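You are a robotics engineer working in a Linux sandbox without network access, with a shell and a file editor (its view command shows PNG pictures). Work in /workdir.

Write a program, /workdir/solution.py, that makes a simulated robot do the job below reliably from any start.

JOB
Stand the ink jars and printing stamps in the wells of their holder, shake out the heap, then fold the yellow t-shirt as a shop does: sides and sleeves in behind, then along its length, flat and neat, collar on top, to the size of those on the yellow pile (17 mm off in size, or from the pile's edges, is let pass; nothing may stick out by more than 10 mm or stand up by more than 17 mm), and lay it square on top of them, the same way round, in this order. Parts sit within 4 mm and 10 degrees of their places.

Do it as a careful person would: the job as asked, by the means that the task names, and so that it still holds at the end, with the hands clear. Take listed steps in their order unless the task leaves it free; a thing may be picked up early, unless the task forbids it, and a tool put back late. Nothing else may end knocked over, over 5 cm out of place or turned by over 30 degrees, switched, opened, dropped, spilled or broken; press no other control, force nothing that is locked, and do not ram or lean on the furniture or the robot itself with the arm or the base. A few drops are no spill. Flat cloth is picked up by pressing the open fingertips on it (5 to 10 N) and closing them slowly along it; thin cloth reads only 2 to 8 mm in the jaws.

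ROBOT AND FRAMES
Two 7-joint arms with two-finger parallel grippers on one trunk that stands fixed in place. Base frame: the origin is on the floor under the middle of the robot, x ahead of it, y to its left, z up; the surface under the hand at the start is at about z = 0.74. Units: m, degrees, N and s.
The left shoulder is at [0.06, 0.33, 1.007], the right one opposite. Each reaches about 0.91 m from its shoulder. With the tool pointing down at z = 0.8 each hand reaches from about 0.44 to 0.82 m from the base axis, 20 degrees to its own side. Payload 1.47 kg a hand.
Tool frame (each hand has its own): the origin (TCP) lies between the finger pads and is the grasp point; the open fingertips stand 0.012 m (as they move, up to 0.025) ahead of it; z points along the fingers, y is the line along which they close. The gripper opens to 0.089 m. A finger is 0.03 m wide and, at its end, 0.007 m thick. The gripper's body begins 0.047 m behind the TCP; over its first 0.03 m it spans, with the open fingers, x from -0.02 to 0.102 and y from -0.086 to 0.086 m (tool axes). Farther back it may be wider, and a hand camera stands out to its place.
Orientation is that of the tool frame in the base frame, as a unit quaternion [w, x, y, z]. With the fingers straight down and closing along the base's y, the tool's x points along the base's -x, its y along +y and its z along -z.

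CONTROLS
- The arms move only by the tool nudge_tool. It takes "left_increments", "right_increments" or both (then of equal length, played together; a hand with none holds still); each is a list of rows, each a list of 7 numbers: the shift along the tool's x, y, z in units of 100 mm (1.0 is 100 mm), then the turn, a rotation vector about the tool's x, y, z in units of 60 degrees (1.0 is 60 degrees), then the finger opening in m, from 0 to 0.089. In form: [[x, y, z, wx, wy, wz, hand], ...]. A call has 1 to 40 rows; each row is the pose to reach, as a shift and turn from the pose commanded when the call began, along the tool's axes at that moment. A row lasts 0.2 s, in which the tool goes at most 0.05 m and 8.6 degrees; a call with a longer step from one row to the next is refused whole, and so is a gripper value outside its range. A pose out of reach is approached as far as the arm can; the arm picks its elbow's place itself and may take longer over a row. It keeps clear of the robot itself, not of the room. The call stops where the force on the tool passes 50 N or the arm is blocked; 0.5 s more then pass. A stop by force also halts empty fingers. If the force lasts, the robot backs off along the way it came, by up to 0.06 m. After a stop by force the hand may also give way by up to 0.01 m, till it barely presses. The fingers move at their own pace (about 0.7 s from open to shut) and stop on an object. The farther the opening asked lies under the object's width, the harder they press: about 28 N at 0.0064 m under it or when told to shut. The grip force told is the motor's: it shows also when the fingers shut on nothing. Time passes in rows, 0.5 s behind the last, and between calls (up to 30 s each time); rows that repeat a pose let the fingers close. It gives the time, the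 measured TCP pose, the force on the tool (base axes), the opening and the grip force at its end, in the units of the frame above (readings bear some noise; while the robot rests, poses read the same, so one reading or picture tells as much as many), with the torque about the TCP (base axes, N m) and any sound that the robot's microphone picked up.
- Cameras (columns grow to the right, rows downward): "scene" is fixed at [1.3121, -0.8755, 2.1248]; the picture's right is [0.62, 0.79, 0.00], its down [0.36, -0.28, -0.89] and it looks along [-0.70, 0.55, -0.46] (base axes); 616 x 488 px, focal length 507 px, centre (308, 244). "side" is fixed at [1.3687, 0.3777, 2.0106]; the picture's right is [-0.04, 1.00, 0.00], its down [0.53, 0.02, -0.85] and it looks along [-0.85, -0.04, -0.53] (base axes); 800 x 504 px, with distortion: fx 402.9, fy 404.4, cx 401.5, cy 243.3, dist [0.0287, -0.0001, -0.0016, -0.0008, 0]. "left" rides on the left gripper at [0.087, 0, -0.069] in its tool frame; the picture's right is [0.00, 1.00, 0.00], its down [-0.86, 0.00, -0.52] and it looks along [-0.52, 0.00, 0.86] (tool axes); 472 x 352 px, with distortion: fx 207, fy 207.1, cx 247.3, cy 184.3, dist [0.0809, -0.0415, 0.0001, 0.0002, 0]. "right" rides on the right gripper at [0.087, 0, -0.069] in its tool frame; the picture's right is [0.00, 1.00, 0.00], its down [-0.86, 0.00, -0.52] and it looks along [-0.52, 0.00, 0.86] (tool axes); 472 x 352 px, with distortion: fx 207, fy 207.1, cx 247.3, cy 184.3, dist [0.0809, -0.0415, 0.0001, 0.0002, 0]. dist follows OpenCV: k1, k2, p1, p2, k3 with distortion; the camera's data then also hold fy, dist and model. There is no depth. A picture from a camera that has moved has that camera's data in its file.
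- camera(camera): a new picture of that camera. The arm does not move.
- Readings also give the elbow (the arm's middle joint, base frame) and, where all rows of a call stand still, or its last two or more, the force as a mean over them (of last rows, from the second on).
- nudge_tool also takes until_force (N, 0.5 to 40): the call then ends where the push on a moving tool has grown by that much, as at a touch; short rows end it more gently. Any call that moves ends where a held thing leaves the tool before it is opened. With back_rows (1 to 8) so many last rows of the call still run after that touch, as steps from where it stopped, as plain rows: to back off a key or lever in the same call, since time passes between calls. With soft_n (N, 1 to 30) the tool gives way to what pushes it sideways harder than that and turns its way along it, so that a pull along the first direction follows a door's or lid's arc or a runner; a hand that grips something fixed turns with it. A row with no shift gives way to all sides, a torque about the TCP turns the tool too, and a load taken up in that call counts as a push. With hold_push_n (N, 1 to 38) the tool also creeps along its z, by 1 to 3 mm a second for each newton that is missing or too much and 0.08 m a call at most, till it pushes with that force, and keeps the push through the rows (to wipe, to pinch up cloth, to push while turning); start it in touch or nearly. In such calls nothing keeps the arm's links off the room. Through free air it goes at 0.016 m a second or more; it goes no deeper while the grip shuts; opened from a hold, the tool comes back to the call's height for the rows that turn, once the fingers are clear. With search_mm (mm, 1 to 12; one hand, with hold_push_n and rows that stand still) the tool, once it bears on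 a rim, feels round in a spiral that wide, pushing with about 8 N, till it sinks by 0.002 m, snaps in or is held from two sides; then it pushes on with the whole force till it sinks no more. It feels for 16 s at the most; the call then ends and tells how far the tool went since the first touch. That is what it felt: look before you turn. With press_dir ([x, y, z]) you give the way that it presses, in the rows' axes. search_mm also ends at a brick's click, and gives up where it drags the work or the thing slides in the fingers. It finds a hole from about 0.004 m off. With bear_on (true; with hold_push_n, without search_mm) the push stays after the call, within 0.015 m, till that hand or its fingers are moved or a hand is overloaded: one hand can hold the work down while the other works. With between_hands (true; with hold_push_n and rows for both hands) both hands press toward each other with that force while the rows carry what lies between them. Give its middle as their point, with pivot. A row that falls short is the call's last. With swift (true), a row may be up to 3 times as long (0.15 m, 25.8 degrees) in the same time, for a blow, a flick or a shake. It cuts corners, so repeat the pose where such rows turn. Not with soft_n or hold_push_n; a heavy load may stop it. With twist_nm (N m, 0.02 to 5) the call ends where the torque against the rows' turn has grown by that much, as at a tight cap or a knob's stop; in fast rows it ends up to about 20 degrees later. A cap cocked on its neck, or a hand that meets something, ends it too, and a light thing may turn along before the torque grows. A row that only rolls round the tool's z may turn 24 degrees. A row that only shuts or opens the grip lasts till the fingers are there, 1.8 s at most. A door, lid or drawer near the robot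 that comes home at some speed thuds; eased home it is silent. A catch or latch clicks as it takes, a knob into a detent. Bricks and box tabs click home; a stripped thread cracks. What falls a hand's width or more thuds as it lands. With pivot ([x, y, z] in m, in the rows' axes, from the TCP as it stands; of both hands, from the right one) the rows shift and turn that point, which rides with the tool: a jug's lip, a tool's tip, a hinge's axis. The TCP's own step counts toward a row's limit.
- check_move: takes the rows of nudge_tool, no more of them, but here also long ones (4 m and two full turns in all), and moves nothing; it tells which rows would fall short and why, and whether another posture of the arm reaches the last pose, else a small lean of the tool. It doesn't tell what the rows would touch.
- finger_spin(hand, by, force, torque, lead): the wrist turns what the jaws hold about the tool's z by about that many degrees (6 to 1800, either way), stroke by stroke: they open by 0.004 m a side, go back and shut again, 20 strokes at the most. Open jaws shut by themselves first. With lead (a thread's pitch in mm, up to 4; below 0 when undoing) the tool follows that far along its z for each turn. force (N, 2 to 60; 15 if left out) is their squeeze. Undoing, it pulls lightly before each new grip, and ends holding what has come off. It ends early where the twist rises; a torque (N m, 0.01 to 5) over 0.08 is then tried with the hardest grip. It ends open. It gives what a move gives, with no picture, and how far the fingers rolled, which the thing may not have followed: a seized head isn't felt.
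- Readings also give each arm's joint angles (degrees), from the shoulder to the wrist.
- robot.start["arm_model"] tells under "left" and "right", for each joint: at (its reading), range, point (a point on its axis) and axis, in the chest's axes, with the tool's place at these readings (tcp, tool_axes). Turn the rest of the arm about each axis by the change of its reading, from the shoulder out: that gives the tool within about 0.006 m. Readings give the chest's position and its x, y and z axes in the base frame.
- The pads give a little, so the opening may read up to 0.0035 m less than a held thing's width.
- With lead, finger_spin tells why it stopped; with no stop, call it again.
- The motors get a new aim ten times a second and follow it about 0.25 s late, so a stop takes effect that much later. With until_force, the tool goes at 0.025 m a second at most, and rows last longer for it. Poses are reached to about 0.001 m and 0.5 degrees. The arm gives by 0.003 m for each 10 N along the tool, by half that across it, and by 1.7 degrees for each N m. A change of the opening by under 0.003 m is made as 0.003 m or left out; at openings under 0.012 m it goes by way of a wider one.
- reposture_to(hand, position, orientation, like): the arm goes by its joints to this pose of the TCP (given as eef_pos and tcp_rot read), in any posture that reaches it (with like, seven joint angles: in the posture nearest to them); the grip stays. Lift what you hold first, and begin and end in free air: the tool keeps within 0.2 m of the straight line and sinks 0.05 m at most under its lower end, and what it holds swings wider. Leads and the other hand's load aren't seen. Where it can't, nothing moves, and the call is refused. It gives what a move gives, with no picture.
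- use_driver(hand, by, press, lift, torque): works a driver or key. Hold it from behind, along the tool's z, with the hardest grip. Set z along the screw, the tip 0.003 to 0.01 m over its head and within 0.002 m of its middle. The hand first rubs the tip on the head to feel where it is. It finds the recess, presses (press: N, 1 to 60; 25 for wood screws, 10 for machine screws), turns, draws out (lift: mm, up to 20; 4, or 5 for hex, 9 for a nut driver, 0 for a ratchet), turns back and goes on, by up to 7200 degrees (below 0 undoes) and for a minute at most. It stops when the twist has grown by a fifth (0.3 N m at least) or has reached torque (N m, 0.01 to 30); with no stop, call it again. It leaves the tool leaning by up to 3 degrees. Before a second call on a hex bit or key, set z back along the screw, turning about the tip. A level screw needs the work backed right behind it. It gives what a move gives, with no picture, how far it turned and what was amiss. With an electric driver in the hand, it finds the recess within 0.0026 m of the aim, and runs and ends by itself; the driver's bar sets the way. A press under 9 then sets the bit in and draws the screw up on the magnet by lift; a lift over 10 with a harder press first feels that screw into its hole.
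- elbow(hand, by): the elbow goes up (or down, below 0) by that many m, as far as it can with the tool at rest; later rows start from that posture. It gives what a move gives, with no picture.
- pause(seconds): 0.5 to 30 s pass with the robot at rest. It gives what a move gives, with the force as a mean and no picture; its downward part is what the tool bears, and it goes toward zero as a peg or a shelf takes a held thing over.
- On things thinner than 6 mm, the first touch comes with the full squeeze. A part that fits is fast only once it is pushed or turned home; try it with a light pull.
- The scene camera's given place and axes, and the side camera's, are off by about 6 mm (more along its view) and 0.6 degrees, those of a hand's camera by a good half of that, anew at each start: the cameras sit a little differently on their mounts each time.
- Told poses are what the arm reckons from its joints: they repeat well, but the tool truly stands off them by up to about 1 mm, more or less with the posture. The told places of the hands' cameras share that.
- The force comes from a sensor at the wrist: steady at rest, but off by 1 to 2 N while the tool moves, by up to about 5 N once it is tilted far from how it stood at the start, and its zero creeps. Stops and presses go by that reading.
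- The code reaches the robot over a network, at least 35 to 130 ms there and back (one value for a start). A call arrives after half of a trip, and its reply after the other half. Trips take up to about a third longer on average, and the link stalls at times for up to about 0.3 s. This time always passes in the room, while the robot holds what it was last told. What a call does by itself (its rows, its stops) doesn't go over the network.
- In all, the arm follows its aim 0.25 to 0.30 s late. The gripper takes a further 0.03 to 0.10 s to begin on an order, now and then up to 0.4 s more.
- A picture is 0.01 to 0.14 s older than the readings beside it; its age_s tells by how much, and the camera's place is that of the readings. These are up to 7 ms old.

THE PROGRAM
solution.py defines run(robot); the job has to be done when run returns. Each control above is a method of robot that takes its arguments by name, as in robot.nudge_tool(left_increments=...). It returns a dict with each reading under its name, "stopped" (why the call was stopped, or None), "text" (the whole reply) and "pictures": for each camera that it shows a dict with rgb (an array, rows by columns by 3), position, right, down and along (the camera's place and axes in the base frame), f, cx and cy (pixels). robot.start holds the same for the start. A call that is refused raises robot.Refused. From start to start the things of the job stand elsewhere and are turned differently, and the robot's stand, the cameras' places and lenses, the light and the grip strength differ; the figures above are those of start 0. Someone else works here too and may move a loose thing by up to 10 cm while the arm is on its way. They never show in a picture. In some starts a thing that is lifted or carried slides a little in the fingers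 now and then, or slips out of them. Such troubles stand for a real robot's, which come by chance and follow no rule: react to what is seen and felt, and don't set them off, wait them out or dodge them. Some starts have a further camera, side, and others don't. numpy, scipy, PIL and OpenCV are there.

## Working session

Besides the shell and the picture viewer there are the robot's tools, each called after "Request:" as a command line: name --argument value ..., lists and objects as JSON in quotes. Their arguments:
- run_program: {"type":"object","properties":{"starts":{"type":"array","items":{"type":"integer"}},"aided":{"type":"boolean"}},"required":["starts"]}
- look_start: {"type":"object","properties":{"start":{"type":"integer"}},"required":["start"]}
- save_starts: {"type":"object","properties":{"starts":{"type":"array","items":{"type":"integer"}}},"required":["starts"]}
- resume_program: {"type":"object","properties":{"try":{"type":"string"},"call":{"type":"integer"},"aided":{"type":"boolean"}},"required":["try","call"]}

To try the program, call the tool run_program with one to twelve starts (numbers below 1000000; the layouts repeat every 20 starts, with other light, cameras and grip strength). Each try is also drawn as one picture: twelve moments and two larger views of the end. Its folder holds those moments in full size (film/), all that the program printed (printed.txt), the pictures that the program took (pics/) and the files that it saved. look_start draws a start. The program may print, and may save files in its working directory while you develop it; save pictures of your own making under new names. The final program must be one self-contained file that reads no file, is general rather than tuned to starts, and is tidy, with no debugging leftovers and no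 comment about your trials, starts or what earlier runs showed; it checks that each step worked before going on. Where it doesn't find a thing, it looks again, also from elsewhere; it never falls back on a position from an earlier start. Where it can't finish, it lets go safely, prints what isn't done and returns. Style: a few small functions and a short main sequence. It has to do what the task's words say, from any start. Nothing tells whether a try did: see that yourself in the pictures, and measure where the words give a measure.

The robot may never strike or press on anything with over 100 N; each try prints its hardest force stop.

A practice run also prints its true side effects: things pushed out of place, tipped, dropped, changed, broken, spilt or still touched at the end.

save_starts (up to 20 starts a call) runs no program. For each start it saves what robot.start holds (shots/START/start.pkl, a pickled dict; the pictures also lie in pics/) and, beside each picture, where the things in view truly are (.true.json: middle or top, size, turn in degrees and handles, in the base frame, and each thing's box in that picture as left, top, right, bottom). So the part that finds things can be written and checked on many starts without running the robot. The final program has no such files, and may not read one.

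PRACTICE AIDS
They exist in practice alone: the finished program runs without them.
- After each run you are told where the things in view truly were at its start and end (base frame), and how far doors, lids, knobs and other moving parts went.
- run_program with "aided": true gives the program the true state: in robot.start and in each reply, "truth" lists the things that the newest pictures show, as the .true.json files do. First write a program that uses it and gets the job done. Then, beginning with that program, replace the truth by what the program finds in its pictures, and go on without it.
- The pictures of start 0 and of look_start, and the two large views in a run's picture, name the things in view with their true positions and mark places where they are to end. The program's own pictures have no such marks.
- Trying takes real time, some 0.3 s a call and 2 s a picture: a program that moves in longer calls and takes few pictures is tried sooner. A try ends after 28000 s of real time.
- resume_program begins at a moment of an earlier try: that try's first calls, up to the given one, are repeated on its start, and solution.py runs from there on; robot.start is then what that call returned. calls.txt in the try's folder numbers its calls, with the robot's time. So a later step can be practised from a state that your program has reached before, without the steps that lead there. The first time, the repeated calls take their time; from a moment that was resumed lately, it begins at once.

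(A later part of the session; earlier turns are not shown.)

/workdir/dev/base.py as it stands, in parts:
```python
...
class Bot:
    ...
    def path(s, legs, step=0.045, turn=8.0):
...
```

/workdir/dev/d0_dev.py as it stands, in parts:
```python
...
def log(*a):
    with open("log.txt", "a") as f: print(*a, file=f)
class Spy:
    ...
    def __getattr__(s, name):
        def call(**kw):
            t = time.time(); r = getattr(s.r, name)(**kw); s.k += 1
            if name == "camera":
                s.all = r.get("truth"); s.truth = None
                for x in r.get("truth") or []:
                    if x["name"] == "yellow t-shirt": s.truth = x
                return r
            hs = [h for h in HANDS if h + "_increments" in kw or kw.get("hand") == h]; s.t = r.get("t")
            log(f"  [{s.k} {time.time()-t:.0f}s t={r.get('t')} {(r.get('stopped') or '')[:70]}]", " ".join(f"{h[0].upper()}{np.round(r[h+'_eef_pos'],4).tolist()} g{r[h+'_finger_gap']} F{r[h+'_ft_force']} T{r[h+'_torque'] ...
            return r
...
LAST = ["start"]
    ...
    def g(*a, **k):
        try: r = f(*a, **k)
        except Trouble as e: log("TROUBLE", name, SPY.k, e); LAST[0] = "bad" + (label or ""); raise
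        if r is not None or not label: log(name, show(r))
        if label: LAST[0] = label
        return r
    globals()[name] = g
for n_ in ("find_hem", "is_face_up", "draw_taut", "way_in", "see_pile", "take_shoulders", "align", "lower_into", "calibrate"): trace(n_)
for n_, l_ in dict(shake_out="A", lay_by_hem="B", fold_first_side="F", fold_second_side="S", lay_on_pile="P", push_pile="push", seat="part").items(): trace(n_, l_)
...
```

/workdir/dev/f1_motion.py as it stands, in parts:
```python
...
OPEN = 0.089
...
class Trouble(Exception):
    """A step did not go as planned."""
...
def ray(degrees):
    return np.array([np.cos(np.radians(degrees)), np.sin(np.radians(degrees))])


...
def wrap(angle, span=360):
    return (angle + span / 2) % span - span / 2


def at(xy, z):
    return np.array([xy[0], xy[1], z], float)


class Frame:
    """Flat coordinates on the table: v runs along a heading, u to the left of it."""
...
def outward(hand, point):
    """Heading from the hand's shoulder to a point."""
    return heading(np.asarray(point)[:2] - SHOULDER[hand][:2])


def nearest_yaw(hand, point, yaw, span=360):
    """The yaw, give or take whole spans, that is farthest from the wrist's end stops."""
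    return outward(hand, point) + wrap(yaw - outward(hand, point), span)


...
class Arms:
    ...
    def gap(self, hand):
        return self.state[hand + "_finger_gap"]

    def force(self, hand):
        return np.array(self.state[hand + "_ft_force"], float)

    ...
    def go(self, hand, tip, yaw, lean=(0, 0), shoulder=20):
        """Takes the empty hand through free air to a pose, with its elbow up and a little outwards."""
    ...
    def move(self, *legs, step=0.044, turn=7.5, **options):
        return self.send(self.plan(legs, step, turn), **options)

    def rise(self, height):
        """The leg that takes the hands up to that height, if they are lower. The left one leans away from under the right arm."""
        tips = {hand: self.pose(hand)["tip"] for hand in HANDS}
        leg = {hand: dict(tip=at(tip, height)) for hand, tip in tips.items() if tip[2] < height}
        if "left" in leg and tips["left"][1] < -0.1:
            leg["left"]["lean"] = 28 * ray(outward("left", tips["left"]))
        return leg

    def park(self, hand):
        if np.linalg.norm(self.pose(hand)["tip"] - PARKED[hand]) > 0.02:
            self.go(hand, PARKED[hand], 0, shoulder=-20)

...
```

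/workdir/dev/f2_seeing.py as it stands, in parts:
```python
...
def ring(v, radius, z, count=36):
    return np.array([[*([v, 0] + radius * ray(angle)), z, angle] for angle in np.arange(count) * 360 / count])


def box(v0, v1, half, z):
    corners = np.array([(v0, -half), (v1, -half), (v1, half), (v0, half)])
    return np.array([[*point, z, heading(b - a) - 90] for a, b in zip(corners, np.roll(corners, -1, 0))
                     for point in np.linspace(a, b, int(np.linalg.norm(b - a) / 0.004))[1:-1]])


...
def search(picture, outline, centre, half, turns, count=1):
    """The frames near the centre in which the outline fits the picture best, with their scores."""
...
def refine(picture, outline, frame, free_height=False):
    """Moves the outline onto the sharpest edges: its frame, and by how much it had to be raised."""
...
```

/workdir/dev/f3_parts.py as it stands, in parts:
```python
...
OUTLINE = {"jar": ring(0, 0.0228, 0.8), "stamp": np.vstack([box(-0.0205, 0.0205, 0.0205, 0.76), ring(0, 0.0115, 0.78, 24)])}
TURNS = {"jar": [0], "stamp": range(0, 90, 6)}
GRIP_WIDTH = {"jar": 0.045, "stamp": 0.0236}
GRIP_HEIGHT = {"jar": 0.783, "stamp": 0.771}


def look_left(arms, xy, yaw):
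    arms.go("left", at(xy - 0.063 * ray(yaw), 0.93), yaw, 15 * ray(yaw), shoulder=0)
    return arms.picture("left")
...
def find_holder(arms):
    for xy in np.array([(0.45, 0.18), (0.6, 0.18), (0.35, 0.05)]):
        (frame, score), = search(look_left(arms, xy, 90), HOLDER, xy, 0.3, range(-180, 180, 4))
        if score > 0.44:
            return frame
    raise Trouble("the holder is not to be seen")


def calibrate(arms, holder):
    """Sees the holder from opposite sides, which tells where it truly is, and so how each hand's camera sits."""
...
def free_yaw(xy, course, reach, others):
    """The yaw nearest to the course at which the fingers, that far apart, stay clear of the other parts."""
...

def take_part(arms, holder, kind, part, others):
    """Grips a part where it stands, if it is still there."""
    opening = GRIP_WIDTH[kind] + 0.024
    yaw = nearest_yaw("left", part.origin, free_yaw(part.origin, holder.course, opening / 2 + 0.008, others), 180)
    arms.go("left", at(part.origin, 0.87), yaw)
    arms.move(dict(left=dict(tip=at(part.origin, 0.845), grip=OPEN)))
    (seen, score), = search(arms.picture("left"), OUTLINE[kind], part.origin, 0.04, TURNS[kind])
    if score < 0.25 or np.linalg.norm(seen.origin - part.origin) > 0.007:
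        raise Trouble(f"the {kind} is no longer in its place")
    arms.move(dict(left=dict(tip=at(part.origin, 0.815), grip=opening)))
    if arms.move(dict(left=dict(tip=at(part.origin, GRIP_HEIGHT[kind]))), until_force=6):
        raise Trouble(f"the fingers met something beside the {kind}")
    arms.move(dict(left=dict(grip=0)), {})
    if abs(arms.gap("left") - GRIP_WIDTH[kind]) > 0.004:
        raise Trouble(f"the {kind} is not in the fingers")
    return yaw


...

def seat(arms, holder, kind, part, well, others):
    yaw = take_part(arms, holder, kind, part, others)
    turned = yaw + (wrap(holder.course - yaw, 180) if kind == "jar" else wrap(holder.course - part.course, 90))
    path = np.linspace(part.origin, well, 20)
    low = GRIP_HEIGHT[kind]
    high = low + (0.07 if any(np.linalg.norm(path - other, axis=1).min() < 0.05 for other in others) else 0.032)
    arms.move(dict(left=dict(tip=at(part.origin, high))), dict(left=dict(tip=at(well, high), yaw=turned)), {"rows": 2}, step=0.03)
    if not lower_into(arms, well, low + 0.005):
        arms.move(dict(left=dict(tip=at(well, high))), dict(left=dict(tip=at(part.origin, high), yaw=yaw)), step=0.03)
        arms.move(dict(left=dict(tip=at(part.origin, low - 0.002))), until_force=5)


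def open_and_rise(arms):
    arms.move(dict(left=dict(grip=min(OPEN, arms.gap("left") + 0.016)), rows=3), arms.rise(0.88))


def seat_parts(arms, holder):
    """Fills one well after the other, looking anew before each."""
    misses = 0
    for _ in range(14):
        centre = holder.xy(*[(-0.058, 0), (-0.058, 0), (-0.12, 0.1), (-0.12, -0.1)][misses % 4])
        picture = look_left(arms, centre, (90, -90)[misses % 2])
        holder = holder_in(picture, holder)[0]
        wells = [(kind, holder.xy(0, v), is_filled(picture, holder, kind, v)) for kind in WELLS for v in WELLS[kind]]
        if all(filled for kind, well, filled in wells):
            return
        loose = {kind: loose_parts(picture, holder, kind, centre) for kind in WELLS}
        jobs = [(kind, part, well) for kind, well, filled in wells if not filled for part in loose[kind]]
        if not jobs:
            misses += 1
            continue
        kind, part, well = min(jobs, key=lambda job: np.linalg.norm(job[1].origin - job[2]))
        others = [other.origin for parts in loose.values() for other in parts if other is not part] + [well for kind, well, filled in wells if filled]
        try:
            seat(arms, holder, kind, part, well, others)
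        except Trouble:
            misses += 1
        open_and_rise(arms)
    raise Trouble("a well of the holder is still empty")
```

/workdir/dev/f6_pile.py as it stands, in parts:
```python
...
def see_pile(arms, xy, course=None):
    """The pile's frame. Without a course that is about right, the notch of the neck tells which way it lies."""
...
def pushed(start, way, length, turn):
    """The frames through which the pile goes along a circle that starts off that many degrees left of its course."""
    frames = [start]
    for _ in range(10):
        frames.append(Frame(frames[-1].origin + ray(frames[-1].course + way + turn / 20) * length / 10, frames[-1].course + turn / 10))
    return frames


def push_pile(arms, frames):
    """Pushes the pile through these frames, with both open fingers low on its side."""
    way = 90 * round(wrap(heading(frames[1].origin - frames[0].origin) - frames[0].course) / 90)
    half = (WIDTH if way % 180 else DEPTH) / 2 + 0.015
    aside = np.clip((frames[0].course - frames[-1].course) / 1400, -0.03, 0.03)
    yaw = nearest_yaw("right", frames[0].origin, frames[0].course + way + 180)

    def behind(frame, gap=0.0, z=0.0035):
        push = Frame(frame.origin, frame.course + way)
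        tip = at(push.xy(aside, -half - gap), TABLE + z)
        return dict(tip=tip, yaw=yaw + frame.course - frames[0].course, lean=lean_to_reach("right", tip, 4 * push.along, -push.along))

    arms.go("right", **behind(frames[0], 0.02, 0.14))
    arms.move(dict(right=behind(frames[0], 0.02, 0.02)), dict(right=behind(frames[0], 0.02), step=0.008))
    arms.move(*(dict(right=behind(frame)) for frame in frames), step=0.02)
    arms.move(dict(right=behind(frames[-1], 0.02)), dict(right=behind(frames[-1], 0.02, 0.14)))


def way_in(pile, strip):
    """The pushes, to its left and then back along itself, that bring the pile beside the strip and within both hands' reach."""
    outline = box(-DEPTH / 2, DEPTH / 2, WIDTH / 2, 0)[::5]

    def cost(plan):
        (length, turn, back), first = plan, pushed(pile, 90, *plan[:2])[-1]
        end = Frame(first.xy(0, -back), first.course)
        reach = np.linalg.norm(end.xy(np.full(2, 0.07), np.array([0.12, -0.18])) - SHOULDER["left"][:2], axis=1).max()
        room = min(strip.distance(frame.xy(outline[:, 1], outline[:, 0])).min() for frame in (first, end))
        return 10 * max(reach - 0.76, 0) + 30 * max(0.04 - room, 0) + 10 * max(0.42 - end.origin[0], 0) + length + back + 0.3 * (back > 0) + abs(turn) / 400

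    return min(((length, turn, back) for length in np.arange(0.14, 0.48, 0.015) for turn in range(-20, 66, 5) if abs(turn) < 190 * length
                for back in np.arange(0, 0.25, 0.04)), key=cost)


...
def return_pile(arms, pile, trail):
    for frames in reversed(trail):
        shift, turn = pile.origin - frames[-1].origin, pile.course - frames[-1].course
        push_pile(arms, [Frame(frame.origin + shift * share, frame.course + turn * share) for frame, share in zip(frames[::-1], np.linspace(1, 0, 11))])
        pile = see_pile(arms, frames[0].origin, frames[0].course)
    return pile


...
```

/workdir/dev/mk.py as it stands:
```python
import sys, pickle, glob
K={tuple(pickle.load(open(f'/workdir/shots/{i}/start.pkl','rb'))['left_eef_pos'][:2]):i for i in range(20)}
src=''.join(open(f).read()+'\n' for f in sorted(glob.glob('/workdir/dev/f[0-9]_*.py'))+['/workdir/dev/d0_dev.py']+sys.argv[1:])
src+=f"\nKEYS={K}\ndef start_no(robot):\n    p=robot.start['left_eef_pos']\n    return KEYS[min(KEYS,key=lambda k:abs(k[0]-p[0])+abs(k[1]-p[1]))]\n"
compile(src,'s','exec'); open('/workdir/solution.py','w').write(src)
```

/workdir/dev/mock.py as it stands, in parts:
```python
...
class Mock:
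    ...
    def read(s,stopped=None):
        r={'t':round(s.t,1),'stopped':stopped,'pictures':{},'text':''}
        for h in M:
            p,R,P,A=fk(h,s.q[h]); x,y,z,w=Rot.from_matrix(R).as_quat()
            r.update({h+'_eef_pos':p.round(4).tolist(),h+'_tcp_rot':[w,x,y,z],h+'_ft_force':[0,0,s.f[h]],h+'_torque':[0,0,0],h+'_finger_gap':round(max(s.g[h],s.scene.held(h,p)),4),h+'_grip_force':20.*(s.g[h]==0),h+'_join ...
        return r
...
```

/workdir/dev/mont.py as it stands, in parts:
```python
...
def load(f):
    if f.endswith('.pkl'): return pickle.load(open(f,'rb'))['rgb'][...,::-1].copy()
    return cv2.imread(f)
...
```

```bash
cd /workdir; cat > /tmp/q.py <<'E'
import sys,re,glob,pickle
import numpy as np
for d in sorted(glob.glob('runs/013_start*')):
    L=open(d+'/log.txt').read().split('\n'); print(d[5:],[l for l in L if l.startswith('shift')])
    for k,l in enumerate(L):
        if l.startswith('lower_into'):
            j=k-1; seq=[]
            while L[j].startswith('  ['):
                m=re.search(r'L(\[.*?\]) g(\S+) F(\[.*?\]) T(\[.*?\]) q(\[.*?\])',L[j]); p,g,F,T,q=map(eval,m.groups()); seq.insert(0,(np.array(p),g,np.array(F),np.array(T),q))
                j-=1
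            i=max(n for n,s in enumerate(seq) if s[0][2]>0.82 and s[1]<0.05 and n<9); c=seq[i]; f=seq[i+1]; e=seq[-1]
            print('  ','jar' if c[1]>.035 else 'stp',c[0][:2],'n',len(seq)-i-1,'z1',f[0][2],'dF',(f[2]-c[2]).round(1),'dT',(f[3]-c[3]).round(2),'end',((e[0]-c[0])[:2]*1000).round(1),e[0][2],l[11:12],'q7',c[4][6])
E
python3 /tmp/q.py; python3 -c "
import pickle,glob
p=pickle.load(open(sorted(glob.glob('/workdir/runs/013_start7/shot*part.pkl'))[-1],'rb'))
for x in p['all']: print({k:v for k,v in x.items() if k!='box'})" | cut -c1-260
```

```text
013_start0 ["shift {'left': [-2.6, 1.6, -0.8], 'right': [-4.1, -0.4, 7.1]}"]
   jar [0.3841 0.2446] n 1 z1 0.8105 dF [ 0.2  0.1 -0.4] dT [-0.01  0.04  0.  ] end [0.7 0.1] 0.8105 T q7 17
   stp [0.505  0.2449] n 1 z1 0.8003 dF [0.3 0.4 0.7] dT [-0.01  0.05 -0.02] end [-0.1  0.3] 0.8003 T q7 17
   stp [0.5591 0.246 ] n 1 z1 0.8003 dF [-0.2  0.5  0.9] dT [-0.03 -0.02  0.  ] end [ 1.2 -0.2] 0.8003 T q7 12
   jar [0.4467 0.2454] n 1 z1 0.8108 dF [0.1 0.2 1.1] dT [-0.03 -0.02  0.  ] end [0. 0.] 0.8108 T q7 13
   jar [0.3257 0.245 ] n 2 z1 0.8179 dF [ 10.1  -1.9 -21.6] dT [-0.09 -0.2   0.  ] end [-2.4 -0.4] 0.8123 T q7 20
013_start1 ["shift {'left': [-2.7, 0.7, -2.2], 'right': [-4.9, 5.4, 1.9]}"]
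   jar [0.3854 0.2449] n 1 z1 0.8129 dF [-0.5  0.4  1.4] dT [-0.03 -0.05  0.01] end [-0.1  0.3] 0.8129 T q7 17
   stp [0.5054 0.245 ] n 1 z1 0.8004 dF [0.5 0.  1.3] dT [-0.02  0.08 -0.01] end [ 0.9 -0.7] 0.8004 T q7 16
   stp [0.56  0.245] n 3 z1 0.8124 dF [-1.2  0.6  0.5] dT [ 0.06 -0.09  0.  ] end [-0.4 -0.9] 0.8017 T q7 12
   jar [0.4469 0.2448] n 1 z1 0.8105 dF [0.  0.1 0.9] dT [-0.02 -0.02 -0.01] end [-0.2 -0.5] 0.8105 T q7 12
   jar [0.3264 0.2469] n 2 z1 0.8193 dF [  8.9   0.2 -15.5] dT [-0.09 -0.26  0.  ] end [-1.9 -0.7] 0.8105 T q7 19
013_start10 ["shift {'left': [-1.4, 3.1, -2.2], 'right': [-3.0, -3.3, 8.0]}"]
   jar [0.386  0.2446] n 1 z1 0.8116 dF [-0.1 -0.2  1. ] dT [ 0.   -0.03 -0.01] end [0.3 0.5] 0.8116 T q7 17
   stp [0.5602 0.2449] n 1 z1 0.8013 dF [0.3 0.4 0.6] dT [-0.02 -0.02  0.01] end [1.1 0.9] 0.8013 T q7 12
   stp [0.506  0.2452] n 3 z1 0.8122 dF [-0.4  0.1  0.8] dT [ 0.02 -0.04  0.01] end [0.5 0.8] 0.8009 T q7 14
   jar [0.3231 0.2451] n 1 z1 0.8129 dF [ 0.4  0.5 -2. ] dT [0.01 0.02 0.02] end [ 1.  -0.1] 0.8129 T q7 20
   jar [0.4488 0.2445] n 1 z1 0.8099 dF [-0.1  0.   0.4] dT [ 0.    0.   -0.01] end [-0.5  0.2] 0.8099 T q7 12
013_start12 ["shift {'left': [-3.7, -0.5, -4.4], 'right': [0.7, -1.2, -0.5]}"]
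   jar [0.3834 0.2442] n 1 z1 0.814 dF [-0.1  0.6  1.3] dT [-0.03  0.03  0.  ] end [ 1.3 -0.3] 0.814 T q7 16
   stp [0.5039 0.2452] n 33 z1 0.8114 dF [ 0.  -0.1 -0.2] dT [0. 0. 0.] end [3.4 0.5] 0.8077 F q7 17
   stp [0.5603 0.2448] n 9 z1 0.8118 dF [0.2 0.3 0.4] dT [-0.03  0.   -0.01] end [ 1.2 -0.7] 0.8047 T q7 13
   stp [0.5058 0.2426] n 28 z1 0.8123 dF [0.  0.2 0. ] dT [-0.04 -0.05  0.  ] end [ 1.7 -1.1] 0.8054 T q7 15
   jar [0.4467 0.2411] n 1 z1 0.8111 dF [ 0.3 -0.3  1.3] dT [0.05 0.02 0.01] end [ 0.4 -0.2] 0.8111 T q7 12
   jar [0.324 0.242] n 1 z1 0.8101 dF [ 0.1  0.3 -0.1] dT [-0.05 -0.01  0.  ] end [-0.2  0.3] 0.8101 T q7 20
013_start15 ["shift {'left': [-2.1, 0.5, 4.5], 'right': [-4.4, 3.0, -0.6]}"]
   jar [0.3863 0.2459] n 1 z1 0.8108 dF [-0.1 -0.5  1.3] dT [0.08 0.03 0.  ] end [-0.4 -0.4] 0.8108 T q7 17
   stp [0.5595 0.2468] n 8 z1 0.812 dF [-0.1  0.8  0.1] dT [-0.06  0.03  0.01] end [1.8 1.1] 0.806 T q7 10
   stp [0.506 0.246] n 1 z1 0.8005 dF [-0.1  0.1  1.4] dT [ 0.01 -0.09 -0.01] end [ 0.7 -0.2] 0.8005 T q7 17
   jar [0.4475 0.246 ] n 1 z1 0.8132 dF [0.1 0.  1.5] dT [0.   0.03 0.  ] end [-0.7 -0.2] 0.8132 T q7 12
   jar [0.3224 0.2454] n 1 z1 0.8139 dF [-0.3  0.4  1.5] dT [-0.02 -0.03  0.  ] end [0.6 0.2] 0.8139 T q7 21
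013_start16 ["shift {'left': [4.1, 1.7, -1.0], 'right': [-7.2, -0.2, 15.2]}"]
   jar [0.3868 0.2449] n 1 z1 0.8127 dF [0.1 0.1 1.4] dT [-0.02  0.01  0.  ] end [-0.7  0.5] 0.8127 T q7 16
   stp [0.5067 0.245 ] n 11 z1 0.8119 dF [-0.3  0.5  0.6] dT [ 0.04 -0.06  0.03] end [-0.8  1.5] 0.8006 T q7 16
   stp [0.5606 0.243 ] n 1 z1 0.8004 dF [0.1 0.3 0.7] dT [0.02 0.01 0.  ] end [ 0.5 -0.3] 0.8004 T q7 12
   jar [0.4469 0.2439] n 1 z1 0.8116 dF [ 0.1 -0.4  0.8] dT [ 0.06  0.   -0.01] end [ 0.9 -0.2] 0.8116 T q7 12
   jar [0.3262 0.2319] n 25 z1 0.8264 dF [-1.9  2.7  4.7] dT [ 0.06 -0.1  -0.05] end [2.8 2. ] 0.8248 F q7 23
   jar [0.3312 0.2406] n 2 z1 0.8155 dF [ 10.   -3.3 -21.3] dT [ 0.02 -0.14  0.  ] end [-1.9 -0.3] 0.8107 T q7 21
013_start17 ["shift {'left': [-2.1, 0.0, 2.5], 'right': [-11.6, 4.0, 12.0]}"]
   jar [0.386  0.2444] n 1 z1 0.8114 dF [0.1 0.  0.8] dT [0.04 0.04 0.01] end [0.8 0.3] 0.8114 T q7 17
   stp [0.5594 0.2439] n 31 z1 0.8139 dF [-0.2  0.2  0.7] dT [0.03 0.01 0.  ] end [3.3 1.4] 0.8064 T q7 11
   stp [0.5115 0.2437] n 1 z1 0.8013 dF [-0.4  0.4  0.6] dT [ 0.   -0.03 -0.01] end [0.2 0.4] 0.8013 T q7 18
   jar [0.4524 0.2433] n 1 z1 0.8119 dF [0.  0.2 1.2] dT [0.06 0.02 0.01] end [ 0.  -0.1] 0.8119 T q7 12
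   jar [0.3283 0.2439] n 1 z1 0.8131 dF [-0.2  0.3  1. ] dT [0.03 0.03 0.01] end [0.6 0. ] 0.8131 T q7 20
013_start2 ["shift {'left': [4.5, -2.3, 6.9], 'right': [-2.1, 1.1, -1.2]}"]
   jar [0.3863 0.2446] n 1 z1 0.8105 dF [ 0.1 -0.2  0.2] dT [ 0.02  0.02 -0.01] end [-0.3  0.1] 0.8105 T q7 18
   stp [0.5062 0.2463] n 1 z1 0.8004 dF [0.2 0.4 1.2] dT [ 0.02 -0.04 -0.01] end [ 0.5 -1.1] 0.8004 T q7 17
   stp [0.5604 0.2466] n 1 z1 0.8013 dF [0.5 0.  0.5] dT [0. 0. 0.] end [-0.1 -0.7] 0.8013 T q7 23
   jar [0.4473 0.2455] n 1 z1 0.8107 dF [ 0.2 -0.2  1.1] dT [0.02 0.   0.01] end [ 0.7 -0.3] 0.8107 T q7 12
   jar [0.3251 0.2449] n 1 z1 0.8111 dF [0.3 0.5 1.8] dT [-0.07  0.05  0.  ] end [-1.1 -0.8] 0.8111 T q7 21
013_start4 ["shift {'left': [2.2, 4.9, -6.2], 'right': [-4.1, 2.6, 10.2]}"]
   jar [0.3855 0.2462] n 1 z1 0.813 dF [-0.2  0.5  1.9] dT [-0.03  0.04  0.  ] end [ 0.5 -0.2] 0.813 T q7 17
   stp [0.5062 0.246 ] n 1 z1 0.8003 dF [-0.3  0.3  0.7] dT [ 0.02 -0.06  0.01] end [0.  0.3] 0.8003 T q7 15
   stp [0.5602 0.246 ] n 1 z1 0.8017 dF [-0.3  0.   0.5] dT [ 0.01 -0.06  0.01] end [0.5 0.1] 0.8017 T q7 12
   jar [0.4472 0.2468] n 1 z1 0.8111 dF [0.2 0.4 0.9] dT [-0.05  0.    0.  ] end [ 0.8 -0.2] 0.8111 T q7 12
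   jar [0.324  0.2459] n 1 z1 0.8102 dF [-2.2  0.7 -0.5] dT [0.05 0.   0.  ] end [ 2.  -1.1] 0.8102 T q7 20
013_start7 ["shift {'left': [-1.3, 7.1, 3.8], 'right': [-2.8, -0.5, 4.0]}"]
   jar [0.3851 0.2443] n 1 z1 0.81 dF [0.3 0.3 0.5] dT [-0.03 -0.02  0.01] end [0.6 0.1] 0.81 T q7 16
   stp [0.5055 0.2435] n 17 z1 0.8124 dF [0.  0.3 0.2] dT [-0.03  0.01  0.  ] end [-0.1  2.3] 0.8062 T q7 17
   stp [0.5583 0.2441] n 1 z1 0.8007 dF [-0.1  0.3  1.1] dT [ 0.07 -0.04  0.01] end [1. 0.] 0.8007 T q7 13
   jar [0.4449 0.2434] n 1 z1 0.8125 dF [-1.2 -0.6  1.6] dT [-0.09  0.02  0.  ] end [-0.1  0.3] 0.8125 T q7 13
   jar [0.3216 0.2441] n 1 z1 0.8121 dF [ 0.7  0.1 -1.3] dT [ 0.   -0.01  0.01] end [-0.1 -0.5] 0.8121 T q7 21
013_start8 ["shift {'left': [-3.7, 1.0, -0.1], 'right': [-1.7, 1.9, -0.9]}"]
   jar [0.3857 0.2456] n 1 z1 0.8114 dF [0.  0.  0.9] dT [-0.02 -0.06  0.01] end [ 0.  -0.2] 0.8114 T q7 17
   stp [0.5039 0.246 ] n 31 z1 0.8124 dF [ 0.7  0.3 -0.7] dT [-0.07 -0.06 -0.02] end [3.  0.7] 0.8088 F q7 18
   stp [0.4994 0.2431] n 30 z1 0.8121 dF [0.9 0.6 0.8] dT [ 0.02 -0.08  0.01] end [2.8 1.2] 0.8103 F q7 9
   jar [0.4353 0.2404] n 1 z1 0.8096 dF [0.4 0.4 0.1] dT [-0.04  0.04  0.01] end [-0.3  0.8] 0.8096 T q7 12
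   jar [0.3118 0.2419] n 1 z1 0.8099 dF [-0.1  0.2  0.6] dT [-0.01 -0.04 -0.01] end [1.7 0.2] 0.8099 T q7 22
   stp [0.4962 0.2409] n 1 z1 0.8011 dF [-0.4  0.4  1. ] dT [-0.02 -0.07  0.01] end [ 0.7 -0.2] 0.8011 T q7 13
   stp [0.5501 0.2404] n 1 z1 0.8015 dF [0.2 0.  0.8] dT [-0.01 -0.01 -0.02] end [ 0.3 -0.5] 0.8015 T q7 13
013_start9 ["shift {'left': [-4.2, 2.7, 3.9], 'right': [-2.8, 5.6, 2.8]}"]
   jar [0.3863 0.2453] n 1 z1 0.8132 dF [-0.1  0.5  1.6] dT [-0.04  0.01  0.01] end [0.9 0.5] 0.8132 T q7 17
   stp [0.5599 0.2455] n 1 z1 0.8006 dF [-0.2  0.2  0.6] dT [-0.01 -0.06  0.02] end [ 1.1 -0.4] 0.8006 T q7 13
   stp [0.5063 0.2457] n 3 z1 0.811 dF [-0.1  0.  -0.3] dT [ 0.01 -0.01  0.01] end [0.7 0.6] 0.8008 T q7 14
   jar [0.4475 0.2473] n 1 z1 0.8102 dF [ 0.   0.4 -0.5] dT [-0.05  0.    0.  ] end [ 0.1 -0.1] 0.8102 T q7 13
   jar [0.3245 0.247 ] n 1 z1 0.8124 dF [-0.9  0.1  0.5] dT [ 0.04  0.08 -0.01] end [ 0.3 -0.1] 0.8124 T q7 20
{'name': 'fabric ink jar', 'centre': [0.324, 0.243, 0.781], 'size': [0.045, 0.045, 0.06], 'yaw': -91.0, 'tilt': 0, 'foot_top_z': [0.751, 0.811]}
{'name': 'fabric ink jar', 'centre': [0.385, 0.243, 0.781], 'size': [0.045, 0.045, 0.06], 'yaw': -90.0, 'tilt': 0, 'foot_top_z': [0.751, 0.811]}
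{'name': 'fabric ink jar', 'centre': [0.445, 0.243, 0.781], 'size': [0.045, 0.045, 0.06], 'yaw': -90.0, 'tilt': 0, 'foot_top_z': [0.751, 0.811]}
{'name': 'printing stamp', 'centre': [0.506, 0.246, 0.778], 'size': [0.041, 0.041, 0.044], 'yaw': -90.0, 'tilt': 20, 'foot_top_z': [0.751, 0.806]}
{'name': 'printing stamp', 'centre': [0.561, 0.244, 0.773], 'size': [0.041, 0.041, 0.044], 'yaw': -90.0, 'tilt': 0, 'foot_top_z': [0.751, 0.795]}
{'name': 'yellow t-shirt', 'centre': [0.317, -0.151, 0.772], 'corners': [[0.387, -0.251, 0.744], [0.418, -0.203, 0.744], [0.269, -0.034, 0.748], [0.218, -0.107, 0.742]], 'top_z': 0.851, 'own_corners': [[0.396, -0.147, 0.741], [0.324, -0.156, 0.741], [0.268, -0
{'name': 'folded yellow t-shirt', 'centre': [0.451, -0.678, 0.771], 'size': [0.189, 0.229, 0.021], 'yaw': -106.0, 'tilt': 0, 'foot_top_z': [0.761, 0.782]}
{'name': 'folded yellow t-shirt', 'centre': [0.449, -0.675, 0.75], 'size': [0.189, 0.229, 0.021], 'yaw': -108.0, 'tilt': 0, 'foot_top_z': [0.738, 0.762]}
{'name': 'ink board', 'centre': [0.441, 0.187, 0.748], 'size': [0.19, 0.34, 0.017], 'yaw': -90.0, 'tilt': 0, 'foot_top_z': [0.74, 0.757]}
```

```bash
cd /workdir; cat > /tmp/q.py <<'E'
import sys,pickle,glob; sys.path[:0]=['/workdir/dev','/workdir']
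import numpy as np, cv2
out=[]
for f in sorted(glob.glob('runs/013_start7/shot*raw*.pkl'))[3:]:
    p=pickle.load(open(f,'rb'))
    if p['position'][2]<0.96: out.append(p['rgb'])
cv2.imwrite('v/b.png',cv2.resize(np.hstack([out[0],out[2]]),None,fx=2,fy=2,interpolation=cv2.INTER_CUBIC)[...,::-1])
E
python3 /tmp/q.py
```

```text
(no output)
```

View /workdir/v/b.png

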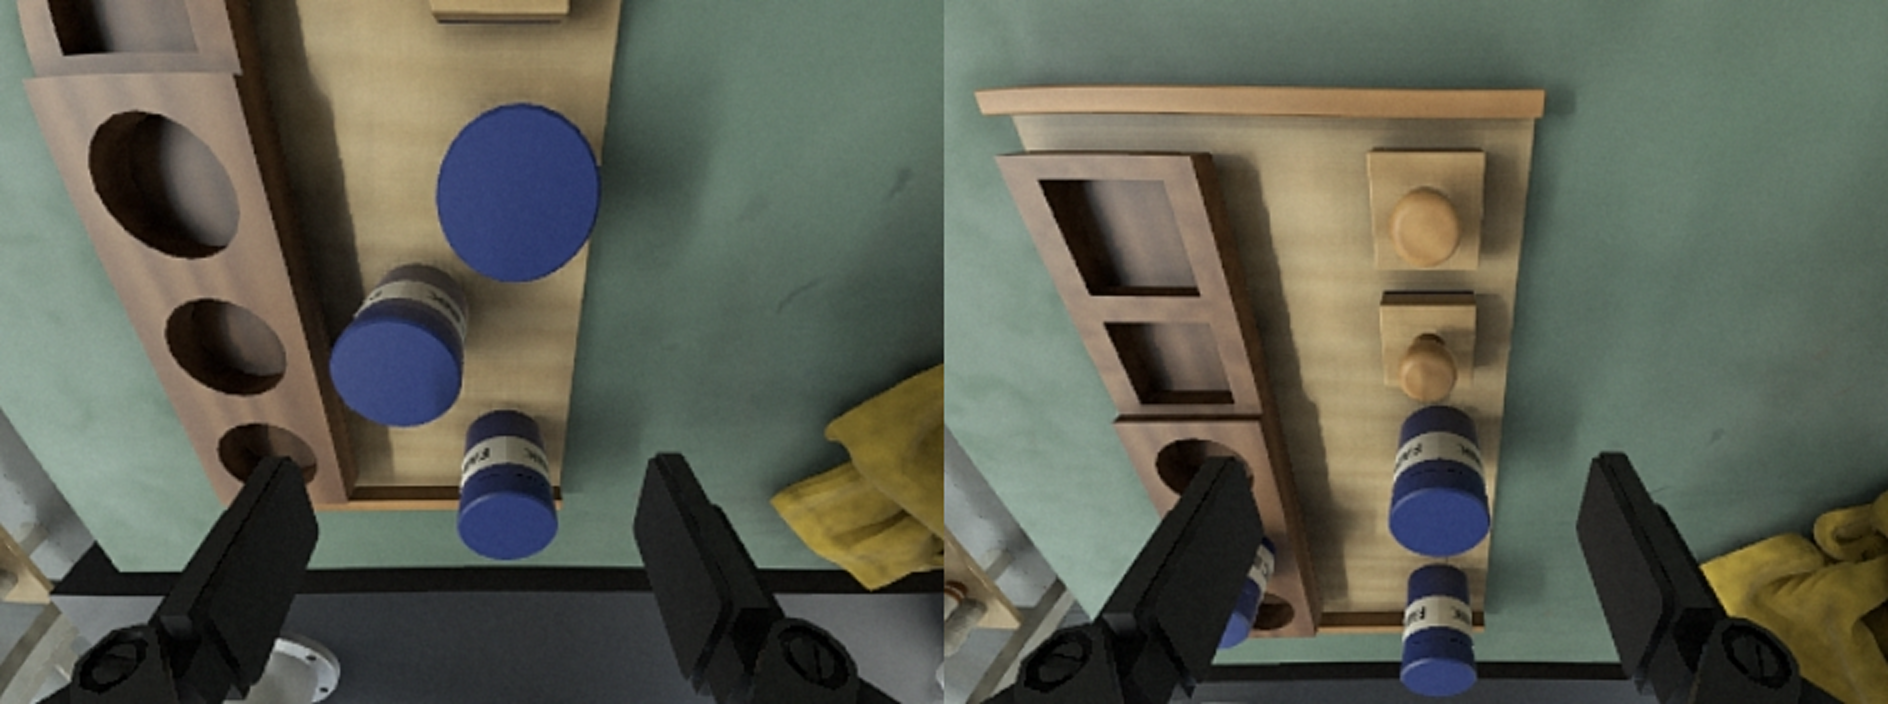

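```bash
cd /workdir/dev; python3 - <<'E'
import re
s=open('f3_parts.py').read()
a=s.index('def take_part'); b=s.index('def open_and_rise')
s=s[:a]+'''def look_close(arms, outline, guess, yaw):
    """Sees a thing from just above: its frame, if it is where it was thought to be."""
    arms.go("left", at(guess.origin, 0.87), yaw)
    arms.move(dict(left=dict(tip=at(guess.origin, 0.845), grip=OPEN)), dict(left=dict(tip=at(guess.origin, 0.82))))
    picture = arms.picture("left")
    (seen, score), = search(picture, outline, guess.origin, 0.04, [guess.course])
    arms.move(arms.rise(0.86))
    if score < 0.25 or np.linalg.norm(seen.origin - guess.origin) > 0.007:
        raise Trouble("something has been moved")
    return refine(picture, outline, seen)[0]


def take_part(arms, kind, part, yaw):
    """Grips a part where it stands, if it is still there."""
    arms.go("left", at(part.origin, 0.87), yaw)
    arms.move(dict(left=dict(tip=at(part.origin, 0.845), grip=OPEN)))
    (seen, score), = search(arms.picture("left"), OUTLINE[kind], part.origin, 0.04, TURNS[kind])
    if score < 0.25 or np.linalg.norm(seen.origin - part.origin) > 0.007:
        raise Trouble(f"the {kind} is no longer in its place")
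    arms.move(dict(left=dict(tip=at(part.origin, 0.815), grip=GRIP_WIDTH[kind] + 0.024)))
    if arms.move(dict(left=dict(tip=at(part.origin, GRIP_HEIGHT[kind]))), until_force=6):
        raise Trouble(f"the fingers met something beside the {kind}")
    arms.move(dict(left=dict(grip=0)), {})
    if abs(arms.gap("left") - GRIP_WIDTH[kind]) > 0.004:
        raise Trouble(f"the {kind} is not in the fingers")


def aim(arms, kind, well):
    """Sees how the part sits in the fingers: the hand's place and yaw that put it right over the well."""
    pose = arms.pose("left")
    picture = arms.picture("left")
    if kind == "jar":
        return well.origin, pose["yaw"]
    outline = HELD[kind] + [0, 0, pose["tip"][2] - GRIP_HEIGHT[kind], 0]
    guess = Frame(pose["tip"][:2], pose["yaw"] + wrap(well.course - pose["yaw"], 90))
    seen = refine(picture, outline, refine(picture, outline, guess)[0])[0]
    return pose["tip"][:2] + well.origin - seen.origin, pose["yaw"] + wrap(well.course - seen.course, 90)


def lower_into(arms, kind, place, yaw):
    """Feels whether the held part passes the rim, and if so lowers it to the floor of the well."""
    rim, floor = GRIP_HEIGHT[kind] + RIM[kind], GRIP_HEIGHT[kind] + 0.006
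    arms.move(dict(left=dict(tip=at(place, rim + 0.003), yaw=yaw)), {}, step=0.02)
    arms.move(dict(left=dict(tip=at(place, rim + 0.003), yaw=yaw)))
    rest = arms.force("left")[2]
    arms.move(dict(left=dict(tip=at(place, rim - 0.002)), rows=3))
    if arms.force("left")[2] > rest + 2.5:
        return False
    arms.move(dict(left=dict(tip=at(place, floor - 0.002))), until_force=5)
    return arms.pose("left")["tip"][2] < floor + 0.0035


def seat(arms, kind, part, well, others):
    """Puts a part in its well, or back where it stood if it does not go in."""
    yaw = nearest_yaw("left", part.origin, free_yaw(part.origin, well.course, GRIP_WIDTH[kind] / 2 + 0.02, others), 180)
    turned = yaw + (wrap(well.course - yaw, 180) if kind == "jar" else wrap(well.course - part.course, 90))
    well = look_close(arms, WELL[kind], well, turned)
    take_part(arms, kind, part, yaw)
    path = np.linspace(part.origin, well.origin, 20)
    low = GRIP_HEIGHT[kind]
    high = low + (0.07 if any(np.linalg.norm(path - other, axis=1).min() < 0.05 for other in others) else 0.032)
    arms.move(dict(left=dict(tip=at(part.origin, high))), dict(left=dict(tip=at(well.origin, high), yaw=turned)), dict(left=dict(tip=at(well.origin, low + 0.032))), {}, step=0.03)
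    if not lower_into(arms, kind, *aim(arms, kind, well)):
        arms.move(dict(left=dict(tip=at(well.origin, high))), dict(left=dict(tip=at(part.origin, high), yaw=yaw)), step=0.03)
        arms.move(dict(left=dict(tip=at(part.origin, low - 0.002))), until_force=5)


'''+s[b:]
s=s.replace('''GRIP_HEIGHT = {"jar": 0.783, "stamp": 0.771}
''','''GRIP_HEIGHT = {"jar": 0.783, "stamp": 0.771}
RIM = {"jar": 0.023, "stamp": 0.017}
WELL = {"jar": ring(0, 0.023, 0.769), "stamp": box(-0.0212, 0.0212, 0.0212, 0.762)}
HELD = {"stamp": np.array([row for row in box(-0.0205, 0.0205, 0.0205, 0.76) if row[0] > -0.005])}
''')
s=s.replace("seat(arms, holder, kind, part, well, others)","seat(arms, kind, part, Frame(well, holder.course), others)").replace("for _ in range(14):","for _ in range(16):")
open('f3_parts.py','w').write(s)

s=open('f6_pile.py').read()
a=s.index('    arms.go("right", **behind'); b=s.index('def way_in')
s=s[:a]+'''    arms.go("right", **behind(frames[0], 0.02, 0.14))
    arms.move(dict(right=behind(frames[0], 0.018, 0.025), step=0.04), dict(right=behind(frames[0], 0.01, 0.006), step=0.008),
              *(dict(right=behind(frame, z=0.0035 + 0.002 * (frame is frames[0]))) for frame in frames), step=0.02)
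    arms.move(dict(right=behind(frames[-1], 0.012, 0.01)), dict(right=behind(frames[-1], 0.02, 0.14)))


'''+s[b:]
open('f6_pile.py','w').write(s)

s=open('d0_dev.py').read()
s=s.replace('"lower_into", "calibrate"','"lower_into", "calibrate", "aim", "look_close"')
s=s.replace('''            return r
        return call''','''            if any(w in r.get("text", "") for w in ("short", "reach", "thud", "left the")): log("  TEXT", " ".join(r["text"].split())[:260])
            return r
        return call''')
open('d0_dev.py','w').write(s)
E
cat > e10.py <<'E'
def body(arms, n):
    arms.park("right")
    try:
        holder = calibrate(arms, find_holder(arms)); log("shift", {h: (1000 * v).round(1).tolist() for h, v in arms.camera_shift.items()})
        seat_parts(arms, holder)
    except Trouble as e: log("PARTS FAILED", e)
    LAST[0] = "pile0"
    arms.camera_shift["right"] *= 0
    pile = see_pile(arms, np.array([0.55, -0.66]))
    for yaw in (90, -90):
        y = outward("right", pile.origin) + yaw
        arms.go("right", at(pile.origin - 0.04 * ray(y), 1.0), y, 15 * ray(y), shoulder=0); arms.picture("right")
    fr = pushed(pile, 90, 0.2, 15)
    push_pile(arms, fr); pile = see_pile(arms, fr[-1].origin, fr[-1].course)
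    return_pile(arms, pile, [fr])
E
python3 mk.py e10.py
```

```text
(no output)
```

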